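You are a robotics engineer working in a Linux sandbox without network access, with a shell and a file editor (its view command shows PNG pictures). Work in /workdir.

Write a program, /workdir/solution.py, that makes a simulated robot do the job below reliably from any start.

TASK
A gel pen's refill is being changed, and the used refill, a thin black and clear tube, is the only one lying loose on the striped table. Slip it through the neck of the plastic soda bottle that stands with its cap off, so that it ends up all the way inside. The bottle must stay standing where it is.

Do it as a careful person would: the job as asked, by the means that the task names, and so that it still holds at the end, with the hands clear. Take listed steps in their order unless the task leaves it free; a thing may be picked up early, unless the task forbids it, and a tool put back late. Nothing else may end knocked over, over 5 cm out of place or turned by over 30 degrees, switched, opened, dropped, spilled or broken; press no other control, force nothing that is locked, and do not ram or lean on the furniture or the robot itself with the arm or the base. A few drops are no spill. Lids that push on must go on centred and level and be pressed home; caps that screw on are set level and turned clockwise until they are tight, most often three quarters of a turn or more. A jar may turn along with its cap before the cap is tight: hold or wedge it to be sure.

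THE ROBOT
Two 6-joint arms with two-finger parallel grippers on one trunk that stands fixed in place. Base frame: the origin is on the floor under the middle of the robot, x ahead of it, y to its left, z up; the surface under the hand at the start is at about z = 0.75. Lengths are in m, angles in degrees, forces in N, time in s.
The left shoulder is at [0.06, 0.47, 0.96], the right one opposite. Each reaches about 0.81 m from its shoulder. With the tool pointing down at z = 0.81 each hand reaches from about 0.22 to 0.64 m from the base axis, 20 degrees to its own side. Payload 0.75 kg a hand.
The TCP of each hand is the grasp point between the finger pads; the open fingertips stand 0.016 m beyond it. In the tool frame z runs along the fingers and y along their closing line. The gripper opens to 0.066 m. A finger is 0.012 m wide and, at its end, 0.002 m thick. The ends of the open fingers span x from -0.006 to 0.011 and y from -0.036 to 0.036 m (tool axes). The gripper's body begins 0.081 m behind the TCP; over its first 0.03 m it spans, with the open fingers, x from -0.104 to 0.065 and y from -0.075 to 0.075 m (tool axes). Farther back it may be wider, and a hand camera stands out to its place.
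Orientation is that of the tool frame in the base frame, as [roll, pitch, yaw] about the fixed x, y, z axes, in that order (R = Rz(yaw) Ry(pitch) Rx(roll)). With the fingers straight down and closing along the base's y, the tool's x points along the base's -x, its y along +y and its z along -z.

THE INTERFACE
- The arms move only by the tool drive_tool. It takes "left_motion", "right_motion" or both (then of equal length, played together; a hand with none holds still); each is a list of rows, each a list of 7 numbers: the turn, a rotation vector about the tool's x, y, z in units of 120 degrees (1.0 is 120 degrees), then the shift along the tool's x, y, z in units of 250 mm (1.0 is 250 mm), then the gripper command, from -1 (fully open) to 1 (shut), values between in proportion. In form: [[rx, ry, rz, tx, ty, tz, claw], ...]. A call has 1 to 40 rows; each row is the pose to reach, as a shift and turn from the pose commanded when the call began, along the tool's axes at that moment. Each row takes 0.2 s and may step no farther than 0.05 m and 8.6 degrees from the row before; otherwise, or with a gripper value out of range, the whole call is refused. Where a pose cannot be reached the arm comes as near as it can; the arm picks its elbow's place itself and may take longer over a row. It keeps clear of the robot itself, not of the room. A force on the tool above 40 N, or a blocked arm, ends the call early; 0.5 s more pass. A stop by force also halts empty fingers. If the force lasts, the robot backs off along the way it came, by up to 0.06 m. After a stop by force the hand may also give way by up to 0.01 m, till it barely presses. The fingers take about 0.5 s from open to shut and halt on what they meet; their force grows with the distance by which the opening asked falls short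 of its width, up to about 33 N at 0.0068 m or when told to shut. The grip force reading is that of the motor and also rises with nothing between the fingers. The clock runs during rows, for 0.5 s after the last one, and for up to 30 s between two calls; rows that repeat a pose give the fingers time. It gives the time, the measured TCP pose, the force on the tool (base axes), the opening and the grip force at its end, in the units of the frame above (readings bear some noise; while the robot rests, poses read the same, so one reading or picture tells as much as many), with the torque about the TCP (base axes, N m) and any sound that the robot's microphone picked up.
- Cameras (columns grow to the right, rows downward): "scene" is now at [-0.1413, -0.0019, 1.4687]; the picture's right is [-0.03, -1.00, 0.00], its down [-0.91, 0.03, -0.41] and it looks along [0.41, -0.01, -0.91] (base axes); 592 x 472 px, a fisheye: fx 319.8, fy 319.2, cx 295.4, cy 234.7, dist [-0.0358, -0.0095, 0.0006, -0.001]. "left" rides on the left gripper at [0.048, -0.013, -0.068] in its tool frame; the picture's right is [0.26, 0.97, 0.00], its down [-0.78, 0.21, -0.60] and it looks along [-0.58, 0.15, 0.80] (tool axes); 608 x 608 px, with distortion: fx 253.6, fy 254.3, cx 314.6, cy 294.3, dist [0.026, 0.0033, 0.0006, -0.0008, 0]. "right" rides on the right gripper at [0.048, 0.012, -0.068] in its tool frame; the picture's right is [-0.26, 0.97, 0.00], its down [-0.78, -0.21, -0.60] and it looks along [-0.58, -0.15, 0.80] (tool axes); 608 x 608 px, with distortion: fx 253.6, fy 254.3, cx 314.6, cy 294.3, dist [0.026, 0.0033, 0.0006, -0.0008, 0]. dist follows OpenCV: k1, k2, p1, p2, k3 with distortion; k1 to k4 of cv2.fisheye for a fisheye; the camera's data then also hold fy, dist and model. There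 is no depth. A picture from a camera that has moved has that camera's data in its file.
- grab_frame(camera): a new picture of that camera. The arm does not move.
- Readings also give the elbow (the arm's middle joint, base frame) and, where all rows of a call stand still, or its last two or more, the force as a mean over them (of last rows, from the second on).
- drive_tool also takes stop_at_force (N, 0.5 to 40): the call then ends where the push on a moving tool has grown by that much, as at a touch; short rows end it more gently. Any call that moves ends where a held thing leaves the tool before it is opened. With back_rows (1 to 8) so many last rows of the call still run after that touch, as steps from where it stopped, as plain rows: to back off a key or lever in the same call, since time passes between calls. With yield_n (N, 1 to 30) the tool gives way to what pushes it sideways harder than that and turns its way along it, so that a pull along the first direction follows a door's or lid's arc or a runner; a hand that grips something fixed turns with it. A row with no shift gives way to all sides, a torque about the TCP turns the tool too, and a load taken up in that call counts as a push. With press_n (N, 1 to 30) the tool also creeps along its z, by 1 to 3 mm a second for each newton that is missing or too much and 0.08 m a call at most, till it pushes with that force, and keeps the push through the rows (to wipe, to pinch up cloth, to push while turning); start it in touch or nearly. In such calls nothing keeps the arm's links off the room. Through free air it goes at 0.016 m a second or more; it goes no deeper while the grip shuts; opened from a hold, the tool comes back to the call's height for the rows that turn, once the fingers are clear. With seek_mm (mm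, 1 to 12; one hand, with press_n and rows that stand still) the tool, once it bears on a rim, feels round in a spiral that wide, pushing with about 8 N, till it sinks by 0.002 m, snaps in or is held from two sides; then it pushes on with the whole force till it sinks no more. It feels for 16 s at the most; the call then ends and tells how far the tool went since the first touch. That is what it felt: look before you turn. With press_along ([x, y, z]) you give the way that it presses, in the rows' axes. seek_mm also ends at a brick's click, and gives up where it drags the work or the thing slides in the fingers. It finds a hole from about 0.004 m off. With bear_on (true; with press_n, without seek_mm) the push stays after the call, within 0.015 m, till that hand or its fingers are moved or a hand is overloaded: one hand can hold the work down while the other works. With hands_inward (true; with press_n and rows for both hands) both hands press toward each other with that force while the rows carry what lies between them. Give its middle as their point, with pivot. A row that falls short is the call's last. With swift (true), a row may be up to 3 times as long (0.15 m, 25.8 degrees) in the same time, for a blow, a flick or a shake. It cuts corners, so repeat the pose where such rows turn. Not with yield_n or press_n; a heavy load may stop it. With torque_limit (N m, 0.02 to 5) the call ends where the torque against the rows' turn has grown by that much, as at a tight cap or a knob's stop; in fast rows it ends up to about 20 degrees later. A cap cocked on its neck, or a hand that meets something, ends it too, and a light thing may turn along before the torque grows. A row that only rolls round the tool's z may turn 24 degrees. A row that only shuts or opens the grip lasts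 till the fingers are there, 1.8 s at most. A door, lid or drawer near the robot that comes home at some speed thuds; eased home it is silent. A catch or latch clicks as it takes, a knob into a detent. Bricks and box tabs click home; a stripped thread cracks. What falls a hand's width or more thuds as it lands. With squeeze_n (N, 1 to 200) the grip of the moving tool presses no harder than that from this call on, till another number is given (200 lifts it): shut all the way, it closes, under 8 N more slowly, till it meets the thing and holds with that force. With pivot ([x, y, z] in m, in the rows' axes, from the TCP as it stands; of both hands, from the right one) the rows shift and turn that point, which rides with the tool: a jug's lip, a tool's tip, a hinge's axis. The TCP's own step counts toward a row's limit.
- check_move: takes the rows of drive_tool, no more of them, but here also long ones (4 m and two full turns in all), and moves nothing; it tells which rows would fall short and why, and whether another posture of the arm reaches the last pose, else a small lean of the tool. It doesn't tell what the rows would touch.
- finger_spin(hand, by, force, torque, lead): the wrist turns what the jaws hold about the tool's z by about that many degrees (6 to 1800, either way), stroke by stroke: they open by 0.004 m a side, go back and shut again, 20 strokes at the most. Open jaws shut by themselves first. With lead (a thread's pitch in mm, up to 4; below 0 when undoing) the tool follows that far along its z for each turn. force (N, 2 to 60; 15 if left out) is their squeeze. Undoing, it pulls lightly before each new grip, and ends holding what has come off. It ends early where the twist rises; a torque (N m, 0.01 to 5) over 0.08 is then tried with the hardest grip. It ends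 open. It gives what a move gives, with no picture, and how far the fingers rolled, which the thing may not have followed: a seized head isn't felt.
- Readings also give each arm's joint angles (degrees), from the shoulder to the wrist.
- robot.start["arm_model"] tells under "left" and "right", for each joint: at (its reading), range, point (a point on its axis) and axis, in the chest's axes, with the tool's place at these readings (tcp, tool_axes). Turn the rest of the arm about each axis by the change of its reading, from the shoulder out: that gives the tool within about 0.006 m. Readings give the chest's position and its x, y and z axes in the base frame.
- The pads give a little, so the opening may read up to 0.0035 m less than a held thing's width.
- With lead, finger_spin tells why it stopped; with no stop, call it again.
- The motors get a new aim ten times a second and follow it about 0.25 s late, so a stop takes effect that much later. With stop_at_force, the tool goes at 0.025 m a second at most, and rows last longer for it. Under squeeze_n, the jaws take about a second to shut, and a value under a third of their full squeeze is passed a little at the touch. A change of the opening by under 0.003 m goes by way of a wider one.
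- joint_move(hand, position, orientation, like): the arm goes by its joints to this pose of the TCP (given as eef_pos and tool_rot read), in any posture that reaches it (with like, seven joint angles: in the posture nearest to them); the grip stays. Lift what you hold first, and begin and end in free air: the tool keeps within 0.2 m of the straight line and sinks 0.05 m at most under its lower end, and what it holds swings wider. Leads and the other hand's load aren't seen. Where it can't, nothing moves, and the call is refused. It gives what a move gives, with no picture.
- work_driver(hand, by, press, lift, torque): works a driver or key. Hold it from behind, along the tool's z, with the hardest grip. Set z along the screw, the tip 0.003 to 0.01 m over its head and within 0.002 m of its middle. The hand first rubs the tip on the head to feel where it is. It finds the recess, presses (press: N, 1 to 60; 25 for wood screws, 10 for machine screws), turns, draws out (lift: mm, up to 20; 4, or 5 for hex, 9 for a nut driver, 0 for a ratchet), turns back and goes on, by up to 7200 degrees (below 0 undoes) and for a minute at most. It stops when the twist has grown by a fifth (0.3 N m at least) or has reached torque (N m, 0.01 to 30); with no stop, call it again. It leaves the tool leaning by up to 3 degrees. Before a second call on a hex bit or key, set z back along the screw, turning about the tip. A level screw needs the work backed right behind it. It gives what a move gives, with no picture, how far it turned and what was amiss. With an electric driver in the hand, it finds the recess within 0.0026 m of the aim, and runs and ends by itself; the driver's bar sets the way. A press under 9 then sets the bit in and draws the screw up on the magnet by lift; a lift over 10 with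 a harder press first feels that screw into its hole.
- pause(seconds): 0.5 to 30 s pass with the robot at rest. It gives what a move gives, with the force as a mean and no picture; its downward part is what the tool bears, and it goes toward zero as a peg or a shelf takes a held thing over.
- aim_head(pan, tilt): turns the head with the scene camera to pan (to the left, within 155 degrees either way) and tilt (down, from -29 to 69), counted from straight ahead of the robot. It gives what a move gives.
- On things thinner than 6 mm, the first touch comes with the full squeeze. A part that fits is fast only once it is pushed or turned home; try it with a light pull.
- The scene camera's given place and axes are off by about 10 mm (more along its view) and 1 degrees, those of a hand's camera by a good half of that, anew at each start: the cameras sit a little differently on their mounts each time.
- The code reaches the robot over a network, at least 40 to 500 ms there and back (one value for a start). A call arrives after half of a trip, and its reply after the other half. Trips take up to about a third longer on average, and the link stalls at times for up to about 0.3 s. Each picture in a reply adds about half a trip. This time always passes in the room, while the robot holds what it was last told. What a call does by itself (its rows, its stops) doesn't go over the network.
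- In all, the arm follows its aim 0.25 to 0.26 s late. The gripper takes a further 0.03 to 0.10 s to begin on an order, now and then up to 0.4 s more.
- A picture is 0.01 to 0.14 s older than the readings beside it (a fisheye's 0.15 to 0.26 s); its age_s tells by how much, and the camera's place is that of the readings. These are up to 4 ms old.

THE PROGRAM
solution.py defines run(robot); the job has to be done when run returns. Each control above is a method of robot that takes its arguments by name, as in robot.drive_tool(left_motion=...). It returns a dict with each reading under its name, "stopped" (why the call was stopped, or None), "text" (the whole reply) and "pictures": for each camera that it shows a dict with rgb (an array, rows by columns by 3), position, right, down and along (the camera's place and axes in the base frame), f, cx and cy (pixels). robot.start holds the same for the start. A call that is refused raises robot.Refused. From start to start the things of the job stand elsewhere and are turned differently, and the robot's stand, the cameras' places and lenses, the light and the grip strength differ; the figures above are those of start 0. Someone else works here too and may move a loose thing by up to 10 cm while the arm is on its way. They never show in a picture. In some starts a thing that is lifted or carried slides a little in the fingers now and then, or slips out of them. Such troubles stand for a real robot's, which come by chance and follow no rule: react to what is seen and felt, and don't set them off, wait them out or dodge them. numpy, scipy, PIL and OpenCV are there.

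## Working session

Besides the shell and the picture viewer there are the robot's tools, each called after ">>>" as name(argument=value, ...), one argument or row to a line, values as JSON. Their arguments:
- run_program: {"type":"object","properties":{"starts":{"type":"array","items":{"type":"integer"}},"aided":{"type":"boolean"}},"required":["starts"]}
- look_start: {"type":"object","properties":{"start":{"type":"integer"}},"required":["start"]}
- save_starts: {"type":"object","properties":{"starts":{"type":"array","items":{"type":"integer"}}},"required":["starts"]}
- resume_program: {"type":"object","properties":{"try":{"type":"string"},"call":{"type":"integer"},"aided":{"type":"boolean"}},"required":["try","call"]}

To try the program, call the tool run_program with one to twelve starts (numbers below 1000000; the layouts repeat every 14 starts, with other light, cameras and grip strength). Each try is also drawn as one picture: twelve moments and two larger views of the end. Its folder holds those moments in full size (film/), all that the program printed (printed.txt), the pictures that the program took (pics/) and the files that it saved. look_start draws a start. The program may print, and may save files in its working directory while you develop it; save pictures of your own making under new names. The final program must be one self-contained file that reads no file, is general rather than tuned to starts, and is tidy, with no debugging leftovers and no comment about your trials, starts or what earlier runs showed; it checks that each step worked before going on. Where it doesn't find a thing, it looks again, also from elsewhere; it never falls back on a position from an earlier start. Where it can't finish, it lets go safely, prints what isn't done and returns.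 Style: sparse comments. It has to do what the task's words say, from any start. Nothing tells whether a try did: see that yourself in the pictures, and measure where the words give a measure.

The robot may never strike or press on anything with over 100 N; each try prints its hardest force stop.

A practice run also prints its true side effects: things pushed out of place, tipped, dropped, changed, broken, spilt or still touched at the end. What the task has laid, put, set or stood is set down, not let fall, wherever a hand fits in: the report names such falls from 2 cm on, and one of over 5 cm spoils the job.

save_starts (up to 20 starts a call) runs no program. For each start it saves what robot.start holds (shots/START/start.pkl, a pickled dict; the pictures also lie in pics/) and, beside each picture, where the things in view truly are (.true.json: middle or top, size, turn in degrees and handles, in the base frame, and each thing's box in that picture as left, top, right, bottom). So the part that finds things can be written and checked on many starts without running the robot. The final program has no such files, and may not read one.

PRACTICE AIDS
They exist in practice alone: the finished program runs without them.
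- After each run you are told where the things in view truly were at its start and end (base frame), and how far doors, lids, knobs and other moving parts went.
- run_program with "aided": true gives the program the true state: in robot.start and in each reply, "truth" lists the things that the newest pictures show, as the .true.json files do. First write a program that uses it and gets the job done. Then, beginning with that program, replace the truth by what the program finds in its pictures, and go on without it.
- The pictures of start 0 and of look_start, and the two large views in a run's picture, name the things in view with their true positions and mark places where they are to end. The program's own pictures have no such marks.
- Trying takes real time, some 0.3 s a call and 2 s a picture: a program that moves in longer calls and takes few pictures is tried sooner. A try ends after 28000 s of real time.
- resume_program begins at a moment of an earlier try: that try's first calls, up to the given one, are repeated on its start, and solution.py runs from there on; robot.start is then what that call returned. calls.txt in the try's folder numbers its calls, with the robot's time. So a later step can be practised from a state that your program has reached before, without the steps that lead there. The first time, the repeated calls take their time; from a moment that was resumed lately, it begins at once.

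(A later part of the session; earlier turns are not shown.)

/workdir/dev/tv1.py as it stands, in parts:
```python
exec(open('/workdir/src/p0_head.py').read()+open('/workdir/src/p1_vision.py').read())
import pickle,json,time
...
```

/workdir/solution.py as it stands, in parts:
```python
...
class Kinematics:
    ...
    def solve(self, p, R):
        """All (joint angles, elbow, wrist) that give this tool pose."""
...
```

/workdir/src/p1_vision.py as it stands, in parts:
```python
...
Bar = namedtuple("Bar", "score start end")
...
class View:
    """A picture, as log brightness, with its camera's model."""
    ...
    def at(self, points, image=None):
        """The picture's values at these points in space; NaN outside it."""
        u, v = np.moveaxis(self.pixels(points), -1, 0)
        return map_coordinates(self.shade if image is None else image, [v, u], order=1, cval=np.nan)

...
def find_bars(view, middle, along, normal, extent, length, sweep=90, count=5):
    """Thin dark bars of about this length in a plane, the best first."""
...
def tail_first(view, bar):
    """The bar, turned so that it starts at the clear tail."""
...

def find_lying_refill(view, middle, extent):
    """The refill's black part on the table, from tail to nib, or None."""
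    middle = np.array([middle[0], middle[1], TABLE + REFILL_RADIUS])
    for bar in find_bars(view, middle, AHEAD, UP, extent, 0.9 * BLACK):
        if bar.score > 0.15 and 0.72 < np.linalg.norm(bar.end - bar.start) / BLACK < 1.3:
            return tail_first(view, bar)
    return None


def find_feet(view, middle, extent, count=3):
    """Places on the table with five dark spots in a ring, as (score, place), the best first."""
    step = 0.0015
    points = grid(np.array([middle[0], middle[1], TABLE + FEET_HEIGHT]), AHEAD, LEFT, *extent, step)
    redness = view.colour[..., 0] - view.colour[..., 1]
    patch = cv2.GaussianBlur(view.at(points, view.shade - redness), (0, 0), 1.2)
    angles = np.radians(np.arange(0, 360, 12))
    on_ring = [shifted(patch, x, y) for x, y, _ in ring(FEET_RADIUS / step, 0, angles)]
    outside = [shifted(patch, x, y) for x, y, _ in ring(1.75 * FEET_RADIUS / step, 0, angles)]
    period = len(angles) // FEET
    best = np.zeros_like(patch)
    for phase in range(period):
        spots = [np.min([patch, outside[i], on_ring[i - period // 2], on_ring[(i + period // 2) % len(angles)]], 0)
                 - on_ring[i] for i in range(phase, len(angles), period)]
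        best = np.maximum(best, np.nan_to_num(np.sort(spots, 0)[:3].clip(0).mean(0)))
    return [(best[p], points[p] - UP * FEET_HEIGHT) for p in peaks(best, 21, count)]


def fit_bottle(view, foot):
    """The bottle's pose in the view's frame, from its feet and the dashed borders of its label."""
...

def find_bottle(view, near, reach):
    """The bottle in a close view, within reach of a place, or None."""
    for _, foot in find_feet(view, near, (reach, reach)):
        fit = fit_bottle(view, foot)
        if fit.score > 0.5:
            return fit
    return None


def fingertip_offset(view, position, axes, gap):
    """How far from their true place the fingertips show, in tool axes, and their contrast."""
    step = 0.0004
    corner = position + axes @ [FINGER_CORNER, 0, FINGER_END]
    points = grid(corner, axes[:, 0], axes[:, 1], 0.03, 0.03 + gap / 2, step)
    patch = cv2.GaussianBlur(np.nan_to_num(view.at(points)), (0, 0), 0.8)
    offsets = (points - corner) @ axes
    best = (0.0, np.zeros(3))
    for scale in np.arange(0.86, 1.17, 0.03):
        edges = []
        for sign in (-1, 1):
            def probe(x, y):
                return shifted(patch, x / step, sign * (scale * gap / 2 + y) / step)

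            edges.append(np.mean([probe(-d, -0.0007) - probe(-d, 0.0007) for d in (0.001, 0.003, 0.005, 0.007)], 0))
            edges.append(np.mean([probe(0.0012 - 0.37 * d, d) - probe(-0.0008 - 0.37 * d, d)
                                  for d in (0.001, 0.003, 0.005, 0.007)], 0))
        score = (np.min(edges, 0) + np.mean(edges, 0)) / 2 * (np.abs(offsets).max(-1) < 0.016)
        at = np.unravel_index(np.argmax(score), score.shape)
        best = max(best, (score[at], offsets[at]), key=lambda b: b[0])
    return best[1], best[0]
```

```bash
cd /workdir; cat > src/p0_head.py <<'E'
"""Slip the loose gel-pen refill through the neck of the open soda bottle.

One hand pinches the refill near an end and stands it over the bottle; the camera
of the other hand watches from two sides. The clear neck hardly shows, so the
bottle's axis is taken from the dregs in its feet and its label's borders.
"""
from collections import namedtuple
from itertools import combinations, product

import cv2
import numpy as np
from scipy.ndimage import map_coordinates, maximum_filter
from scipy.optimize import least_squares, minimize
from scipy.spatial.distance import cdist
from scipy.spatial.transform import Rotation

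AHEAD, LEFT, UP = np.eye(3)
TABLE = 0.75
AREA_MIDDLE, AREA_EXTENT = np.array([0.44, 0.0, TABLE]), (0.25, 0.42)
ATTEMPTS = 10

REFILL_RADIUS = 0.0025
NIB, BLACK, TAIL = 0.017, 0.075, 0.036

BOTTLE_HEIGHT, BOTTLE_RADIUS, MOUTH_RADIUS = 0.23, 0.03, 0.0108
FEET, FEET_RADIUS, FEET_HEIGHT = 5, 0.017, 0.003
DASHES, DASH_HEIGHTS = 25, (0.114, 0.153)

OPEN, AJAR = 0.066, 0.022
FINGER_END, FINGER_CORNER = 0.016, 0.010
PINCH = np.array([0.003, 0.0, FINGER_END - REFILL_RADIUS])
CAMERA = np.array([0.048, 0.0, -0.068])
# Spheres (x, y, z, radius) round a hand with its fingers open, in tool axes.
HAND = np.array([(x, side * y, z, radius) for side in (-1, 1) for x, y, z, radius in [
    (0.002, 0.033, 0.004, 0.012), (0.0, 0.04, -0.02, 0.02), (0.0, 0.045, -0.055, 0.032),
    (0.0, 0.04, -0.1, 0.04), (0.05, 0.012, -0.085, 0.03), (-0.07, 0.0, -0.11, 0.042),
    (0.0, 0.0, -0.15, 0.042)]])

PARKED = np.array([0.0, -19.0, 89.0, 0.0, 110.0, 0.0])
LEAST_BEND = 18.0
# Half the angle by which a joint's aim can reverse before friction lets it follow.
PLAY = np.array([0.15, 0.9, 0.6, 0.0, 0.3, 0.0])


class Setback(Exception):
    """A step did not work."""


# Geometry

def unit(v):
    v = np.asarray(v, float)
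    return v / np.linalg.norm(v, axis=-1, keepdims=True)


def level(v):
    return v * [1, 1, 0]


def turn(axis, degrees):
    x, y, z = axis
    k = np.array([[0, -z, y], [z, 0, -x], [-y, x, 0]])
    a = np.radians(degrees)
    return np.eye(3) + np.sin(a) * k + (1 - np.cos(a)) * k @ k


def angle_about(axis, a, b):
    a, b = a - axis * (a @ axis), b - axis * (b @ axis)
    return np.degrees(np.arctan2(axis @ np.cross(a, b), a @ b))


def angle_between(a, b):
    return np.degrees(np.arccos(np.clip(unit(a) @ unit(b), -1, 1)))


def wrap(degrees):
    return (degrees + 180.0) % 360.0 - 180.0


def bearing(v):
    return np.degrees(np.arctan2(v[1], v[0]))


def tool_axes(x, z):
    return np.column_stack([x, np.cross(z, x), z])


def ring(radius, height, angles):
    return np.column_stack([radius * np.cos(angles), radius * np.sin(angles), np.full(len(angles), height)])


def rod(start, end, radius, count=7):
    return np.column_stack([np.linspace(start, end, count), np.full(count, radius)])


def distance(spheres, others):
    return (cdist(spheres[:, :3], others[:, :3]) - spheres[:, 3:] - others[:, 3]).min()


E
cat > src/p2_arms.py <<'E'

# The robot

class Rig:
    """The robot with its latest readings."""

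    def __init__(self, robot):
        self.robot, self.readings = robot, robot.start
        self.arms = [Arm(self, side) for side in ("left", "right")]

    def other(self, arm):
        return self.arms[arm is self.arms[0]]

    def call(self, control, **arguments):
        try:
            return getattr(self.robot, control)(**arguments)
        except self.robot.Refused as refusal:
            raise Setback(f"{control} was refused: {refusal}") from refusal

    def drive(self, side, rows):
        self.readings = self.call("drive_tool", **{side + "_motion": rows})
        if self.readings["stopped"]:
            for arm in self.arms:
                arm.aim = arm.joints
            raise Setback(self.readings["stopped"])

    def look(self, camera):
        return View(self.call("grab_frame", camera=camera)["pictures"][camera])


class Arm:
    """One arm: its kinematics, its readings and the joint angles that it is aimed at."""

    def __init__(self, rig, side):
        self.rig, self.side = rig, side
        model = rig.readings["arm_model"][side]
        chest, axes = np.array(rig.readings["chest position"]), np.array(rig.readings["chest axes"])
        self.used = np.linalg.norm(model["axis"], axis=1) > 0.5
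        self.at, self.range = np.array(model["at"])[self.used], np.array(model["range"])[self.used]
        self.range = self.range + [4, -4]
        self.range[2, 0] = LEAST_BEND
        self.points = chest + np.array(model["point"])[self.used] @ axes
        self.axes = unit(np.array(model["axis"])[self.used] @ axes)
        self.tcp = chest + np.array(model["tcp"]) @ axes
        self.tool = Rotation.from_matrix((np.array(model["tool_axes"]) @ axes).T).as_matrix()
        self.shoulder = self.points[1]
        self.aim, self.slack, self.opening = self.joints, np.zeros(6), OPEN
        self.load = None

    def read(self, name):
        return np.array(self.rig.readings[f"{self.side}_{name}"], float)

    @property
    def joints(self):
        return self.read("joint angles")[self.used]

    @property
    def pose(self):
        return self.read("eef_pos"), Rotation.from_euler("xyz", self.read("tool_rot"), degrees=True).as_matrix()

    @property
    def holds(self):
        return self.opening == 0 and 0.0012 < self.read("finger_gap") < 0.0075

    def chain(self, joints):
        """The tool's place and axes, and a point on each joint's axis."""
        axes, shift, points = np.eye(3), np.zeros(3), []
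        for axis, point, angle in zip(self.axes, self.points, joints - self.at):
            points.append(axes @ point + shift)
            turned = turn(axis, angle)
            axes, shift = axes @ turned, shift + axes @ (point - turned @ point)
        return axes @ self.tcp + shift, axes @ self.tool, points

    def forward(self, joints):
        return self.chain(joints)[:2]

    def inverse(self, position, axes):
        """The joint angles for this pose, elbow up and wrist unflipped, or None."""
        a = self.axes
        upper, fore = self.points[2] - self.shoulder, self.points[4] - self.points[2]
        reach = position - axes @ self.tool.T @ (self.tcp - self.points[4]) - self.shoulder
        cosine = (reach @ reach - upper @ upper - fore @ fore) / (2 * np.linalg.norm(upper) * np.linalg.norm(fore))
        if not -0.85 < cosine < 1:
            return None
        swing = angle_about(a[0], upper + fore, reach)
        bend = np.degrees(np.arccos(cosine)) - angle_about(a[2], upper, fore)
        lift = angle_about(a[1], upper + turn(a[2], bend) @ fore, turn(a[0], -swing) @ reach)
        wrist = (turn(a[0], swing) @ turn(a[1], lift) @ turn(a[2], bend)).T @ axes @ self.tool.T
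        options = []
        for sign in (1, -1):
            pitch = sign * angle_between(wrist @ a[5], a[3]) - angle_about(a[4], a[3], a[5])
            twist = angle_about(a[3], turn(a[4], pitch) @ a[5], wrist @ a[5])
            roll = angle_about(a[5], a[4], (turn(a[3], twist) @ turn(a[4], pitch)).T @ wrist @ a[4])
            options.append(wrap(self.at + [swing, lift, bend, twist, pitch, roll]))
        joints = min(options, key=lambda option: abs(option[3]))
        return joints if np.all(joints == np.clip(joints, *self.range.T)) else None

    def spheres(self, joints):
        position, axes, points = self.chain(joints)
        parts = [np.column_stack([position + HAND[:, :3] @ axes.T, HAND[:, 3]]), rod(points[2], points[4], 0.045)]
        if self.load:
            parts.append(rod(position + axes @ PINCH, position + axes @ self.load.tip, REFILL_RADIUS))
        return np.vstack(parts)

    def path(self, route):
        """Joint angles from the aim through these postures, one for each row."""
        path = [self.aim]
        for goal in route:
            poses = [self.forward(joints) for joints in np.linspace(path[-1], goal, 11)]
            shift = max(np.linalg.norm(b[0] - a[0]) for a, b in zip(poses, poses[1:]))
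            angle = max(Rotation.from_matrix(a[1].T @ b[1]).magnitude() for a, b in zip(poses, poses[1:]))
            rows = 10 * max(shift / 0.04, np.degrees(angle) / 7.5) * (1.5 if self.load else 1)
            path += list(np.linspace(path[-1], goal, int(rows) + 2)[1:])
        return path[1:]

    def follow(self, path):
        claw = 1 - 2 * self.opening / OPEN
        for first in range(0, len(path), 40):
            origin, frame = self.forward(self.aim)
            rows = []
            for joints in path[first:first + 40]:
                position, axes = self.forward(joints)
                spin = Rotation.from_matrix(frame.T @ axes).as_rotvec(degrees=True)
                rows.append(np.hstack([spin / 120, (position - origin) @ frame / 0.25, claw]).tolist())
                self.aim, self.slack = joints, np.clip(self.slack + joints - self.aim, -PLAY, PLAY)
            self.rig.drive(self.side, rows)

    def grip(self, opening):
        self.opening = opening
        self.follow([self.aim] * 4)

    def nudge(self, change, rows=1):
        """Turn the joints by these angles, taking up their play."""
        wanted = np.abs(change) > 0.07
        goal = self.aim + wanted * (change + np.sign(change) * PLAY - self.slack)
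        self.follow(self.path(np.linspace(self.aim, goal, rows + 1)[1:]))

    def settle(self, joints):
        for _ in range(5):
            miss = self.forward(joints)[0] - self.pose[0]
            if np.linalg.norm(level(miss)) < 0.002 and abs(miss[2]) < 0.005:
                break
            self.nudge(joints - self.joints)

    def rise(self, height):
        position, axes = self.forward(self.aim)
        goal = self.inverse(position + UP * height, axes)
        if goal is None:
            raise Setback(f"the {self.side} arm is at the end of its reach")
        self.follow(self.path([goal]))

    def touch_down(self):
        """Lower the fingertips till they rest lightly on the table."""
        def lag():
            return self.pose[0][2] - self.forward(self.aim)[0][2]

        free_lag, free_force = lag(), self.read("force")[2]
        for _ in range(40):
            height = self.pose[0][2] - FINGER_END - TABLE
            if height < -0.02:
                break
            self.rise(-0.003 if height < 0.02 else -0.008)
            sunk, push = height - (self.pose[0][2] - FINGER_END - TABLE), self.read("force")[2] - free_force
            note("down", height * 1000, sunk * 1000, (lag() - free_lag) * 1000, push)  # dbg
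            if push > 25 or (height < 0.016 and push > 5 and lag() - free_lag > 0.0025):
                self.rise(lag() - free_lag)
                return
            if sunk > 0.0024 or height >= 0.016:
                free_lag, free_force = lag(), free_force + push / 2
        raise Setback("the table was not felt")

    def look(self):
        """A picture from this hand, with the camera's place checked against the fingertips."""
        view = self.rig.look(self.side)
        position, axes = self.pose
        offset, contrast = fingertip_offset(view, position, axes, self.read("finger_gap"))
        note("tips", offset * 1000, contrast)  # dbg
        if contrast > 0.15:
            view.place -= axes @ offset
        return view


class Load:
    """The refill in the fingers, in tool axes, as the sightings of it tell."""

    def __init__(self, grasp):
        self.grasp, self.sightings = grasp, {}
        self.along = turn(LEFT, -grasp.lean) @ AHEAD
        self.end = PINCH + self.along * (grasp.grip + BLACK)

    @property
    def tip(self):
        return self.end + self.along * self.grasp.lead

    def sighted(self, station, camera, start, end):
        ray = unit(end - camera)
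        normal = unit(np.cross(ray, start - camera))
        self.sightings[station] = (camera, normal, np.cross(normal, ray))
        planes = [(weight * n, place) for place, *normals in self.sightings.values()
                  for weight, n in zip((1, 0.15), normals)] + [(0.03 * n, self.end) for n in np.eye(3)]
        self.end = np.linalg.lstsq([n for n, _ in planes], [n @ place for n, place in planes], rcond=None)[0]
        normals = np.array([n for _, n, _ in self.sightings.values()])
        self.along = unit(np.linalg.solve(normals.T @ normals + 0.01 * np.eye(3), self.along))

    def miss(self, position, axes, mouth):
        """Where the refill's line passes the mouth (x, y), and its tip's height over it."""
        tip, along = position + axes @ self.tip - mouth, axes @ self.along
        return tip - level(along) * tip[2] / min(along[2], -0.5)

E
cat > src/p3_job.py <<'E'

# The job

# grip: how far before the black part the fingers pinch; lead: how far the tip stands out beyond it.
Grasp = namedtuple("Grasp", "arm grip lead lean")
BY_TAIL, BY_NIB = (0.011, NIB), (-0.008, TAIL)
HOVER, POISED, ENTERED, DEEP = 0.05, 0.018, -0.015, -0.068


class Job:
    def __init__(self, robot):
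        self.rig = Rig(robot)
        self.holder = self.rig.arms[0]
        self.bottle = None
        self.last_lay = None

    @property
    def watcher(self):
        return self.rig.other(self.holder)

    @property
    def mouth(self):
        return self.bottle + UP * BOTTLE_HEIGHT

    def from_bottle(self, spheres):
        if self.bottle is None:
            return np.inf
        return distance(spheres, rod(self.bottle, self.mouth - UP * BOTTLE_RADIUS, BOTTLE_RADIUS, 9))

    def travel(self, arm, goal, via=()):
        """Go to a posture by a way that is clear of the table, the bottle and the other arm."""
        other = self.rig.other(arm)
        in_the_way = other.spheres(other.joints)

        def clearance(joints):
            spheres = arm.spheres(joints)
            return [self.from_bottle(spheres), distance(spheres, in_the_way), min(spheres[:, 2] - spheres[:, 3]) - TABLE]

        needed = np.minimum(np.minimum(clearance(arm.aim), clearance(goal)) - 0.008, 0.04)
        here, there = (np.hstack([joints[0], PARKED[1:]]) for joints in (arm.aim, goal))
        for detour in (via, [], [there], [here], [here, there], [here, PARKED, there]):
            path = arm.path([*detour, goal])
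            if all(np.all(clearance(joints) >= needed) for joints in path):
                note("travel", arm.side, goal, len(detour), len(path))  # dbg
                arm.follow(path + path[-1:] * 2)
                return
        raise Setback(f"the {arm.side} arm has no free way")

    def park(self):
        for arm in (self.watcher, self.holder):
            if not arm.load and np.abs(arm.aim - PARKED).max() > 3:
                arm.opening = OPEN
                self.travel(arm, PARKED)

    def overviews(self):
        """Pictures of the table, each from another place."""
        for pan, tilt in ((0, 48), (20, 58), (-20, 58)):
            self.park()
            self.rig.call("aim_head", pan=pan, tilt=tilt)
            yield self.rig.look("scene")
        for arm, swing in product(self.rig.arms, (55, 30)):
            if not arm.load:
                self.park()
                self.travel(arm, np.array([swing, 0.0, 80.0, 0.0, 60.0, 0.0]))
                yield arm.look()

    # Finding the bottle

    def stations(self):
        """Two postures from which the watcher sees the bottle, well apart and clear of the holder."""
        holder, watcher = self.holder, self.watcher
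        load = holder.load or Load(Grasp(holder, *BY_TAIL, 0))
        taken = np.vstack([holder.spheres(self.upright(holder, load, self.mouth, h)) for h in (HOVER, DEEP)])
        heading, way = bearing(self.bottle - holder.shoulder), np.sign(holder.shoulder[1])
        found = []
        for angle in range(70, 166, 5):
            ahead = turn(UP, heading + way * angle) @ AHEAD
            across = np.cross(UP, ahead)
            for span, slope, pitch in ((0.25, 30, 62), (0.25, 38, 66), (0.28, 26, 50), (0.33, 22, 38), (0.4, 18, 30)):
                axes = turn(across, pitch) @ tool_axes(-UP, ahead)
                joints = watcher.inverse(self.mouth - span * turn(across, slope) @ ahead - axes @ CAMERA, axes)
                if joints is not None and 0 < joints[0] < 95 and distance(watcher.spheres(joints), taken) > 0.04:
                    found.append((angle, span, joints))
                    break
        pairs = [(a, b) for a, b in combinations(found, 2) if b[0] - a[0] >= 25]
        if not pairs:
            raise Setback("the bottle cannot be watched from two sides")
        a, b = min(pairs, key=lambda p: abs(p[1][0] - p[0][0] - 65) + 0.3 * abs(p[0][0] - 80) + 100 * (p[0][1] + p[1][1]))
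        note("stations", a[:2], b[:2])  # dbg
        return [a[2], b[2]]

    def watch(self, station):
        """The watcher's view from a station, set so that the bottle stands where it is taken to be."""
        if np.abs(self.watcher.aim - station).max() > 0.01:
            self.travel(self.watcher, station)
        view = self.rig.look(self.watcher.side)
        fit = find_bottle(view, self.bottle, 0.14)
        if fit is None:
            return None
        from_foot = (view.place - fit.foot) @ fit.axes
        foot = level(view.place - from_foot) + UP * TABLE
        note("bottle", fit.score, foot * 1000, np.degrees(fit.axes[:2, 2]))  # dbg
        if np.linalg.norm(foot - self.bottle) > 0.035 or not self.bottle_seen:
            self.bottle, self.bottle_seen = foot, True
        view.place, view.axes = self.bottle + from_foot, fit.axes.T @ view.axes
        return view

    def locate_bottle(self):
        self.bottle_seen = False
        for view in self.overviews():
            for score, foot in find_feet(view, AREA_MIDDLE, AREA_EXTENT, 2):
                note("feet", score, foot * 1000)  # dbg
                if score > 0.06:
                    self.bottle = foot
                    if any(self.watch(station) for station in self.stations()):
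                        return
        raise Setback("the bottle was not found")

    # Picking the refill up

    def upright(self, arm, load, mouth, height, now=False):
        """The posture that stands the refill's tip this high over a point; with now, the aim that does."""
        if now:
            start = arm.aim
            (origin, frame), (position, axes) = arm.forward(start), arm.pose
            shift, turned = (position - origin) @ frame, frame.T @ axes
        else:
            swing = angle_about(arm.axes[0], arm.forward(PARKED)[0] - arm.shoulder, mouth - arm.shoulder)
            start, shift, turned = np.array([swing, 25.0, 70.0, 0.0, 0.0, 0.0]), np.zeros(3), np.eye(3)
        free = [0, 1, 2, 4, 5]

        def residual(angles):
            place, tool = arm.forward(np.insert(angles, 3, start[3]))
            miss = load.miss(place + tool @ shift, tool @ turned, mouth) - UP * height
            return np.hstack([miss * [1000, 1000, 500], 10 * (tool @ turned @ load.along + UP)])

        bounds = arm.range[free].T
        return np.insert(least_squares(residual, np.clip(start[free], *bounds), bounds=bounds).x, 3, start[3])

    def reaches_bottle(self, arm, load):
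        position, axes = arm.forward(self.upright(arm, load, self.mouth, POISED))
        return angle_between(axes @ load.along, -UP) < 7

    def over_refill(self, grasp, bar, height, lean=0):
        """The posture with the fingers this high over their place on the lying refill, or None."""
        along = unit(bar.end - bar.start)
        axes = turn(np.cross(along, UP), grasp.lean + lean) @ tool_axes(along, -UP)
        joints = grasp.arm.inverse(bar.start - along * grasp.grip + UP * height - axes @ PINCH, axes)
        if joints is not None and self.from_bottle(grasp.arm.spheres(joints)) > 0.012:
            return joints
        return None

    def approach(self, grasp, bar):
        """The postures for a look at the whole refill, for a close look, and at the table."""
        postures = [self.over_refill(grasp, bar, *step) for step in ((0.11, 18), (0.035,), (0,))]
        return None if any(joints is None for joints in postures) else postures

    def choose_grasp(self, bar):
        options = []
        for arm, ends, lean in product(self.rig.arms, (BY_TAIL, BY_NIB), (0, 12, -12, 24, -24, 36)):
            grasp = Grasp(arm, *ends, lean)
            turned = bar if ends is BY_TAIL else Bar(bar.score, bar.end, bar.start)
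            if self.approach(grasp, turned):
                options.append((abs(lean) + 8 * (ends is BY_NIB), grasp, turned))
        if not options:
            return None
        serves = {arm: self.reaches_bottle(arm, Load(Grasp(arm, *BY_TAIL, 0))) for arm in self.rig.arms}
        return min(options, key=lambda o: o[0] + 30 * (not serves[o[1].arm]) + 5 * (o[1].arm is not self.holder))[1:]

    def inspect(self, bar):
        """Look at a likely refill from above; gives the grasp and the refill as seen there, or None."""
        for _ in range(3):
            choice = self.choose_grasp(bar)
            if choice is None:
                return None
            grasp, expected = choice
            note("grasp", grasp.arm.side, grasp[1:], expected.start * 1000, expected.end * 1000)  # dbg
            self.holder = grasp.arm
            if np.abs(self.watcher.aim - PARKED).max() > 3:
                self.travel(self.watcher, PARKED)
            self.travel(self.holder, self.approach(grasp, expected)[0])
            seen = find_lying_refills(self.holder.look(), (bar.start + bar.end) / 2, (0.14, 0.14))
            if not seen:
                return None
            bar = seen[0]
            note("seen", bar.score, bar.start * 1000, bar.end * 1000)  # dbg
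            turned = same_way(bar, expected)
            if np.linalg.norm(turned.start - expected.start) < 0.04 and self.approach(grasp, turned):
                if (turned is bar) == (grasp.lead == NIB):
                    return grasp, turned
        return None

    def fetch(self):
        for view in self.overviews():
            for bar in find_lying_refills(view, AREA_MIDDLE, AREA_EXTENT)[:2]:
                note("candidate", bar.score, bar.start * 1000, bar.end * 1000)  # dbg
                found = self.inspect(bar)
                if found:
                    self.pick(*found)
                    return
        raise Setback("no refill was found within reach")

    def pick(self, grasp, bar):
        arm = grasp.arm
        self.travel(arm, self.approach(grasp, bar)[1])
        bar = find_near_end(arm.look(), bar)
        postures = bar and self.approach(grasp, bar)
        if not postures:
            raise Setback("the refill is no longer under the hand")
        note("near", bar.score, bar.start * 1000, bar.end * 1000)  # dbg
        arm.opening, self.last_lay = AJAR, bar
        self.lower(arm, postures[2])
        arm.grip(0)
        note("gripped", arm.read("finger_gap") * 1000, arm.pose[0] * 1000, arm.forward(postures[2])[0] * 1000)  # dbg
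        if not arm.holds:
            raise Setback("the fingers missed the refill")
        arm.load = Load(grasp)
        arm.follow(arm.path([postures[1], postures[0]]))

    def lower(self, arm, joints):
        """Set the fingertips on the table at this posture, from just above it."""
        position, axes = arm.forward(joints)
        for height in (0.028, 0.022):
            above = arm.inverse(position + UP * height, axes)
            arm.follow(arm.path([arm.aim + above - arm.joints]))
            note("above", (arm.pose[0] - position) * 1000, arm.read("force"))  # dbg
        arm.touch_down()

    def lay_down(self, bars):
        arm = self.holder
        postures = next(filter(None, (self.approach(arm.load.grasp, bar) for bar in bars)), None)
        if postures is None:
            raise Setback("there is no free place for the refill")
        self.travel(arm, postures[0])
        self.travel(arm, postures[1])
        self.lower(arm, postures[2])
        arm.load = None
        arm.grip(AJAR)
        arm.follow(arm.path([postures[1], postures[0]]))

    # Slipping it in

    def bring(self, height):
        """Stand the refill over the mouth with its tip at this height, by the readings."""
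        arm = self.holder
        for _ in range(12):
            if not arm.holds:
                raise Setback("the refill slipped out of the fingers")
            miss = arm.load.miss(*arm.pose, self.mouth)
            aim = self.upright(arm, arm.load, self.mouth, max(height, miss[2] - 0.018), now=True)
            note("bring", miss * 1000, angle_between(arm.pose[1] @ arm.load.along, -UP), aim - arm.aim, arm.joints)  # dbg
            if np.linalg.norm(level(miss)) < 0.0012 and abs(miss[2] - height) < 0.005 and np.abs(aim - arm.aim).max() < 2:
                break
            arm.nudge(aim - arm.aim, rows=3)

    def sight(self, stations, index):
        """Measure the held refill against the bottle from one station."""
        arm, anchor = self.holder, self.bottle
        view = self.watch(stations[index])
        if view is None:
            self.bottle_seen = False
        if view is None or self.bottle is not anchor:
            raise Setback("the bottle is not where it was")
        position, axes = arm.pose
        bar = find_held_refill(view, position + axes @ arm.load.end, axes @ arm.load.along)
        if bar is None:
            raise Setback("the held refill was not seen")
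        arm.load.sighted(index, *((point - position) @ axes for point in (view.place, bar.start, bar.end)))
        note("sight", index, bar.score, np.linalg.norm(bar.end - bar.start) * 1000, arm.load.end * 1000, arm.load.along, arm.load.miss(position, axes, self.mouth) * 1000, truth_miss())  # dbg

    def check(self, stations):
        """How far the refill's line is from the mouth's middle, seen from both stations."""
        for index in sorted((0, 1), key=lambda i: np.abs(stations[i] - self.watcher.aim).max()):
            self.sight(stations, index)
        return np.linalg.norm(level(self.holder.load.miss(*self.holder.pose, self.mouth)))

    def insert(self):
        arm, stations = self.holder, self.stations()
        arm.load = Load(arm.load.grasp)
        raised = self.upright(arm, arm.load, level(arm.pose[0]) + UP * self.mouth[2], HOVER + 0.03)
        self.travel(self.watcher, stations[0])
        self.travel(arm, self.upright(arm, arm.load, self.mouth, HOVER + 0.025), via=[raised])
        self.bring(HOVER)
        self.check(stations)
        for _ in range(4):
            self.bring(POISED)
            if self.check(stations) < 0.004:
                break
        else:
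            raise Setback("the refill did not come into line with the neck")
        for depth in (ENTERED, DEEP):
            self.bring(depth)
            if self.check(stations) > MOUTH_RADIUS - REFILL_RADIUS:
                raise Setback("the refill is not in the neck")
        arm.load = None
        arm.grip(AJAR)

    def refill_is_inside(self):
        stations = sorted(self.stations(), key=lambda joints: np.abs(joints - self.watcher.aim).max())
        for station in stations:
            view = self.watch(station)
            if view is None:
                self.bottle_seen = False
                raise Setback("the bottle is not where it was")
            if not shows_refill_inside(view, self.bottle):
                return False
        return True

    def draw_back(self):
        """Lift the holder straight off the table or the bottle."""
        arm = self.holder
        if not arm.holds:
            arm.load = None
        origin, frame = arm.forward(arm.aim)
        over_bottle = self.bottle is not None and np.linalg.norm(level(origin - self.bottle)) < 0.07
        height = (self.mouth[2] + 0.18 if over_bottle else TABLE + 0.13) - origin[2]
        if height > 0.01:
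            arm.follow(arm.path(arm.straight_up(height)))

    def attempt(self):
        """One go at what is still to do; true once the refill is seen inside the bottle."""
        self.draw_back()
        if not self.bottle_seen:
            self.locate_bottle()
        if not self.holder.load:
            if self.last_lay and self.refill_is_inside():
                return True
            self.fetch()
        if self.reaches_bottle(self.holder, Load(self.holder.load.grasp)):
            self.insert()
        else:
            self.park()
            self.lay_down(SHARED_PLACES)
        return False

    def finish(self):
        self.draw_back()
        if self.holder.load:
            self.park()
            self.lay_down([self.last_lay, *SHARED_PLACES])
        self.park()


def run(robot):
    job, done = Job(robot), False
    for _ in range(ATTEMPTS):
        try:
            done = job.attempt()
        except Setback as setback:
            print(f"Setback: {setback}.")
        if done:
            break
    try:
        job.finish()
    except Setback as setback:
        print(f"The hands are not parked: {setback}.")
    print("The refill is in the bottle." if done else "Not done: the refill was not seen inside the bottle.")
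E
python - <<'E'
import re
p='/workdir/src/p3_job.py'; s=open(p).read()
s=s.replace('''        self.bottle = None
        self.last_lay = None
''','''        self.bottle, self.bottle_seen = None, False
        self.last_lay = None
''')
s=s.replace('''HOVER, POISED, ENTERED, DEEP = 0.05, 0.018, -0.015, -0.068
''','''HOVER, POISED, ENTERED, DEEP = 0.05, 0.018, -0.015, -0.068
# Places that both arms reach, for passing the refill on.
SHARED_PLACES = [Bar(1.0, start, start + BLACK * along) for along in (-LEFT, LEFT, AHEAD)
                 for start in np.array([(x, 0.0, TABLE + REFILL_RADIUS) for x in (0.3, 0.34, 0.27)])]
''')
open(p,'w').write(s)
p='/workdir/src/p2_arms.py'; s=open(p).read()
s=s[:s.index('    def settle(self')]+'''    def straight_up(self, height):
        """Postures that lift the aim by this height; the tool leans only where the arm falls short."""
        origin, frame = self.forward(self.aim)

        def residual(joints, goal, start):
            position, axes = self.forward(joints)
            lean = Rotation.from_matrix(frame.T @ axes).as_rotvec(degrees=True)
            return np.hstack([1000 * (position - goal), lean, 0.01 * (joints - start)])

        route = [np.clip(self.aim, *self.range.T)]
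        for step in np.linspace(0, height, int(abs(height) / 0.015) + 2)[1:]:
            route.append(least_squares(residual, route[-1], bounds=self.range.T, args=(origin + UP * step, route[-1])).x)
        return route[1:]

    def rise(self, height):
        self.follow(self.path(self.straight_up(height)))

'''+s[s.index('    def touch_down'):]
s=s.replace('''    def straight_up(self, height):
        """Postures that lift the aim by this height; the tool leans only where the arm falls short."""''','''    def rise(self, height):
        """Go straight up or down; the tool leans only where the arm falls short."""''').replace('''        return route[1:]

    def rise(self, height):
        self.follow(self.path(self.straight_up(height)))
''','''        self.follow(self.path(route[1:]))
''')
open(p,'w').write(s)
p='/workdir/src/p3_job.py'; s=open(p).read()
s=s.replace("arm.follow(arm.path(arm.straight_up(height)))","arm.rise(height)")
open(p,'w').write(s)

p='/workdir/src/p1_vision.py'; s=open(p).read()
a=s.index('def find_lying_refill('); b=s.index('def find_feet(')
s=s[:a]+'''def same_way(bar, other):
    return bar if (bar.end - bar.start) @ (other.end - other.start) > 0 else Bar(bar.score, bar.end, bar.start)


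def find_lying_refills(view, middle, extent):
    """Bars on the table like the refill's black part, from tail to nib, the likeliest first."""
    def misfit(bar):
        return abs(np.linalg.norm(bar.end - bar.start) / BLACK - 1)

    bars = find_bars(view, level(middle) + UP * (TABLE + REFILL_RADIUS), AHEAD, UP, extent, 0.9 * BLACK, count=8)
    bars = [tail_first(view, bar) for bar in bars if bar.score > 0.2 and misfit(bar) < 0.22]
    return sorted(bars, key=lambda bar: 3 * misfit(bar) - min(bar.score, 0.6))


def find_near_end(view, bar):
    """The lying bar anew, from a close view that shows only its first part, or None."""
    along = unit(bar.end - bar.start)
    for part in find_bars(view, bar.start + 0.028 * along, along, UP, (0.02, 0.03), 0.04, sweep=15, count=2):
        if part.score > 0.3 and np.linalg.norm(part.start - bar.start) < 0.03:
            return Bar(part.score, part.start, part.start + BLACK * unit(part.end - part.start))
    return None


def find_held_refill(view, end, along):
    """The black part of the refill, expected to hang this way down to this end, or None."""
    normal = unit(np.cross(np.cross(along, view.place - end), along))
    bars = find_bars(view, end - 0.03 * along, along, normal, (0.035, 0.05), 0.048, sweep=27)
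    note("held", [(b.score, np.linalg.norm(b.end - b.start) * 1000, np.linalg.norm(b.end - end) * 1000) for b in bars[:3]])  # dbg
    bars = [bar for bar in bars if bar.score > 0.3 and 0.45 < np.linalg.norm(bar.end - bar.start) / BLACK < 1.35]
    return max(bars, key=lambda bar: bar.score - 8 * np.linalg.norm(bar.end - end), default=None)


def shows_refill_inside(view, foot):
    normal = unit(level(view.place - foot))
    bars = find_bars(view, foot + UP * 0.05, -UP, normal, (0.03, 0.022), 0.04, sweep=42, count=2)
    note("inside", [(b.score, np.linalg.norm(b.end - b.start) * 1000) for b in bars[:3]])  # dbg
    return any(bar.score > 0.25 and np.linalg.norm(bar.end - bar.start) > 0.03 for bar in bars)


'''+s[b:]
a=s.index('def find_bottle('); b=s.index('def fingertip_offset(')
s=s[:a]+'''def find_bottle(view, near, reach):
    """The bottle in a close view, within reach of a place, or None."""
    for score, foot in find_feet(view, near, (reach, reach)):
        fit = fit_bottle(view, foot)
        note("fit", score, fit.score)  # dbg
        if fit.score > 0.45 and fit.score + score > 0.8:
            return fit
    return None


'''+s[b:]
open(p,'w').write(s)
E
cat > dev/debug.py <<'E'


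import pickle as _pickle, time as _time
np.set_printoptions(precision=2, suppress=True, linewidth=220)
_LOG, _TRUTH, _NOTES = [], {}, []
def _fmt(x):
    if isinstance(x, (float, np.floating)): return f"{x:.2f}"
    if isinstance(x, np.ndarray): return str(x.round(2)) if np.abs(x).max() < 10 else str(x.round(1))
    if isinstance(x, (list, tuple)): return "(" + " ".join(_fmt(v) for v in x) + ")"
    return str(x)
def note(*a):
    _NOTES.append(f"#{len(_LOG)} " + " ".join(_fmt(x) for x in a))
def truth_miss():
    if 'old refill' not in _TRUTH or 'soda bottle' not in _TRUTH: return ''
    r, b = _TRUTH['old refill'], _TRUTH['soda bottle']
    return f"TRUE c-b {((np.array(r['centre'])-b['centre'])*1000)[:2].round()} tilt {r['tilt']} yaw {r['yaw']} tip {r['foot_top_z'][0]*1000-980:.0f} btilt {b['tilt']}"
class _Proxy:
    def __init__(s, r):
        s.r, s.start, s.Refused = r, r.start, r.Refused
        s.keep('start', {}, r.start)
    def keep(s, name, kw, rep):
        t = rep.get('truth'); t = t.get('things', []) if isinstance(t, dict) else t or []
        for o in t:
            if o['name'] in ('old refill', 'soda bottle') and (o['name'] not in _TRUTH or np.abs(np.subtract(o['centre'], _TRUTH[o['name']]['centre'])).max() > 0.0015) and o['centre'][2] < 0.9:
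                note('TRUTH', o['name'], o['centre'][0]*1000, o['centre'][1]*1000, o['centre'][2]*1000, o['yaw'], o['tilt'])
            _TRUTH[o['name']] = o
        _LOG.append((name, kw, rep))
        if name != 'start':
            for line in rep.get('text', '').splitlines():
                if any(w in line.lower() for w in ('sound', 'short', 'stopped', 'heard', 'clear of')): note('TEXT', line[:300])
        return rep
    def __getattr__(s, name):
        return lambda **kw: s.keep(name, kw, getattr(s.r, name)(**kw))
_run, _print = run, print
def print(*a):
    note('PRINT', *a); _print(f'#{len(_LOG)}', *[str(x)[:160] for x in a])
def run(robot):
    t0 = _time.process_time()
    try: _run(_Proxy(robot))
    finally:
        _print('calls', len(_LOG), 'pics', sum(n == 'grab_frame' for n, _, _ in _LOG), 'cpu %.0f' % (_time.process_time() - t0))
        _pickle.dump(_LOG, open('log.pkl', 'wb')); open('notes.txt', 'w').write("\n".join(_NOTES) + "\n")
E
cat > build.sh <<'E'
#!/bin/bash
cd /workdir
if [ "$1" = final ]; then cat src/p[0-3]*.py | grep -v '# dbg$' > solution.py
else cat src/p[0-3]*.py dev/debug.py $2 > solution.py; fi
cat src/p[0-3]*.py dev/debug.py > dev/lib.py
python -c "import ast;ast.parse(open('/workdir/solution.py').read())"; wc -l solution.py
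E
chmod +x build.sh; ./build.sh
cat > dev/tp.py <<'E'
from lib import *
import lib,pickle,json,time
from builtins import print
class R: pass
for s in range(14):
    r=R(); r.start=pickle.load(open(f'../shots/{s}/start.pkl','rb'))
    T={o['name']:o for c in ('scene','left','right') for o in json.load(open(f'../shots/{s}/pics/000_{c}.true.json'))['things']}
    j=Job(r); j.bottle=level(np.array(T['soda bottle']['centre']))+UP*TABLE
    c=np.array(T['old refill']['centre']); bar=Bar(1,c+LEFT*0.028,c-LEFT*0.047)
    t0=time.time(); st=j.stations(); t1=time.time(); g,b=j.choose_grasp(bar); t2=time.time()
    print(s,lib._NOTES[-1],st[0].round(),st[1].round(),g.arm.side,g[1:],j.upright(g.arm,Load(g),j.mouth,HOVER+.025).round(),j.upright(g.arm,Load(g),j.mouth,DEEP).round(),'%.1f %.1f'%(t1-t0,t2-t1))
E
cd dev; python tp.py
```

```text
976 solution.py
0 #0 stations (80 0.25) (145 0.25) [ 54. -15. 109. -16.  63.  37.] [ 12.   4.  88.  27.  81. -77.] left (0.011, 0.017, 0) [58. 35. 57.  0. -2. -0.] [ 58.  43.  71.   0. -24.  -0.] 0.0 0.1
1 #0 stations (80 0.25) (145 0.25) [ 73. -19. 112. -24.  72.  62.] [ 17. -15. 109.  26.  75. -69.] left (0.011, 0.017, 0) [64. 27. 71.  0. -8. -0.] [ 64.  36.  84.   0. -30.  -0.] 0.0 0.1
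2 #0 stations (80 0.25) (145 0.25) [ 86. -19. 112. -27.  79.  77.] [ 21. -28. 120.  24.  73. -59.] left (0.011, 0.017, 0) [ 68.  23.  77.   0. -10.  -0.] [ 68.  33.  89.   0. -32.  -0.] 0.0 0.1
3 #0 stations (80 0.25) (145 0.25) [ 56.  -5.  99. -15.  62.  34.] [ 19.  13.  76.  27.  82. -73.] left (0.011, 0.017, 0) [55. 25. 73.  0. -9. -0.] [ 55.  35.  86.   0. -31.  -0.] 0.0 0.1
4 #0 stations (80 0.25) (145 0.25) [ 51.   4.  88. -11.  62.  23.] [ 21.  31.  48.  27.  93. -71.] left (0.011, 0.017, 0) [50. 25. 74.  0. -9. -0.] [ 50.  35.  86.   0. -31.  -0.] 0.0 0.1
5 #0 stations (80 0.25) (145 0.25) [ 45. -19. 113. -13.  61.  28.] [  5.   5.  86.  28.  84. -83.] left (0.011, 0.017, 0) [59. 56. 18.  0. 16. -0.] [ 59.  54.  49.   0. -13.  -0.] 0.1 0.1
6 #0 stations (80 0.25) (145 0.25) [ 60. -27. 119. -21.  69.  48.] [  3. -12. 106.  28.  80. -81.] left (0.011, 0.017, 0) [64. 45. 39.  0.  6. -0.] [ 64.  50.  58.   0. -18.  -0.] 0.0 0.1
7 #0 stations (80 0.25) (145 0.25) [ 60. -13. 107. -19.  65.  44.] [ 16.   1.  92.  27.  78. -74.] left (0.011, 0.017, 0) [59. 29. 68.  0. -6. -0.] [ 59.  38.  81.   0. -28.  -0.] 0.0 0.1
8 #0 stations (80 0.25) (145 0.25) [ 49. -17. 110. -14.  62.  32.] [  8.   5.  86.  28.  83. -80.] left (0.011, 0.017, 0) [59. 43. 42.  0.  4. -0.] [ 59.  48.  60.   0. -19.  -0.] 0.0 0.1
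9 #0 stations (80 0.25) (145 0.25) [ 56.   6.  85. -13.  64.  29.] [ 25.  28.  52.  26.  89. -68.] left (0.011, 0.017, 0) [ 50.  17.  86.   0. -13.  -0.] [ 50.  28.  98.   0. -36.  -0.] 0.0 0.1
10 #0 stations (80 0.25) (145 0.25) [ 57.  -5.  99. -16.  63.  36.] [ 20.  12.  77.  27.  81. -72.] left (0.011, 0.017, 0) [55. 24. 75.  0. -9. -0.] [ 55.  34.  87.   0. -31.  -0.] 0.0 0.1
11 #0 stations (80 0.25) (145 0.25) [ 74.  -6. 100. -24.  71.  59.] [ 29.  -5.  99.  24.  71. -61.] left (0.011, 0.017, 0) [ 60.  13.  92.   0. -15.  -0.] [ 60.  25. 104.   0. -39.  -0.] 0.0 0.1
12 #0 stations (80 0.25) (145 0.25) [ 86. -24. 117. -27.  81.  78.] [ 14. -31. 122.  25.  77. -65.] left (0.011, 0.017, 0) [69. 29. 67.  0. -6. -0.] [ 69.  38.  80.   0. -28.  -0.] 0.0 0.1
13 #0 stations (80 0.25) (145 0.25) [ 81. -21. 115. -27.  77.  72.] [ 16. -25. 118.  25.  75. -65.] left (0.011, 0.017, 0) [67. 27. 70.  0. -7. -0.] [ 67.  36.  83.   0. -30.  -0.] 0.0 0.1
```

>>> run_program(
  starts=[0,5],
  aided=true,
)

```text
start 0: the program ran to its end; ended at 108 s after 57 calls; force stops 0; side effects: none; picture: runs/005_start0/film.png
truly, at the start (base frame, m): old refill middle [0.331, 0.086, 0.752], turned 0.0 degrees; soda bottle middle [0.445, -0.156, 0.865], turned 18.0 degrees; wooden bead middle [0.4, 0.385, 0.771], turned 160.0 degrees; wooden bead middle [0.395, 0.371, 0.771], turned 35.0 degrees; case lid middle [0.434, 0.381, 0.779], turned to -0.0 degrees (shut 0.0, open 170.0); wooden bead middle [0.386, 0.358, 0.771], turned -90.0 degrees; wooden bead middle [0.414, 0.378, 0.771], turned -175.0 degrees; wooden bead middle [0.409, 0.364, 0.771], turned 60.0 degrees; wooden bead middle [0.4, 0.351, 0.771], turned -65.0 degrees; wooden bead middle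 [0.428, 0.371, 0.771], turned -150.0 degrees; wooden bead middle [0.423, 0.357, 0.771], turned 85.0 degrees; bead case middle [0.434, 0.381, 0.771], turned -117.0 degrees; wooden bead middle [0.415, 0.344, 0.771], turned -40.0 degrees; wooden bead middle [0.442, 0.363, 0.771], turned -125.0 degrees; wooden bead middle [0.438, 0.35, 0.771], turned 109.0 degrees; wooden bead middle [0.429, 0.337, 0.771], turned -14.0 degrees
truly, at the end (base frame, m): old refill middle [0.447, -0.158, 0.814], turned -68.0 degrees; soda bottle middle [0.445, -0.156, 0.865], turned 18.0 degrees; wooden bead middle [0.4, 0.385, 0.771], turned 160.0 degrees; wooden bead middle [0.395, 0.371, 0.771], turned 35.0 degrees; case lid middle [0.434, 0.381, 0.779], turned to -0.0 degrees (shut 0.0, open 170.0); wooden bead middle [0.386, 0.358, 0.771], turned -90.0 degrees; wooden bead middle [0.414, 0.378, 0.771], turned -175.0 degrees; wooden bead middle [0.409, 0.364, 0.771], turned 60.0 degrees; wooden bead middle [0.4, 0.351, 0.771], turned -65.0 degrees; wooden bead middle [0.428, 0.371, 0.771], turned -150.0 degrees; wooden bead middle [0.423, 0.357, 0.771], turned 85.0 degrees; bead case middle [0.434, 0.381, 0.771], turned -117.0 degrees; wooden bead middle [0.415, 0.344, 0.771], turned -40.0 degrees; wooden bead middle [0.442, 0.363, 0.771], turned -125.0 degrees; wooden bead middle [0.438, 0.35, 0.771], turned 109.0 degrees; scribble pad middle [0.445, -0.45, 0.754], turned -98.0 degrees
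truly, parts that move: case lid turns from 0 (shut) to 170 (open) degrees: -0 at the start, -0 to -0 on the way, -0 at the end
#58 The refill is in the bottle.
calls 58 pics 15 cpu 11

start 5: the program ran to its end; ended at 132 s after 60 calls; force stops 0; side effects: none; picture: runs/005_start5/film.png
truly, at the start (base frame, m): old refill middle [0.431, 0.036, 0.752], turned 0.0 degrees; soda bottle middle [0.463, -0.203, 0.865], turned 3.0 degrees
truly, at the end (base frame, m): old refill middle [0.461, -0.195, 0.816], turned -80.0 degrees; soda bottle middle [0.463, -0.203, 0.865], turned 3.0 degrees
#61 The refill is in the bottle.
calls 61 pics 15 cpu 12
```

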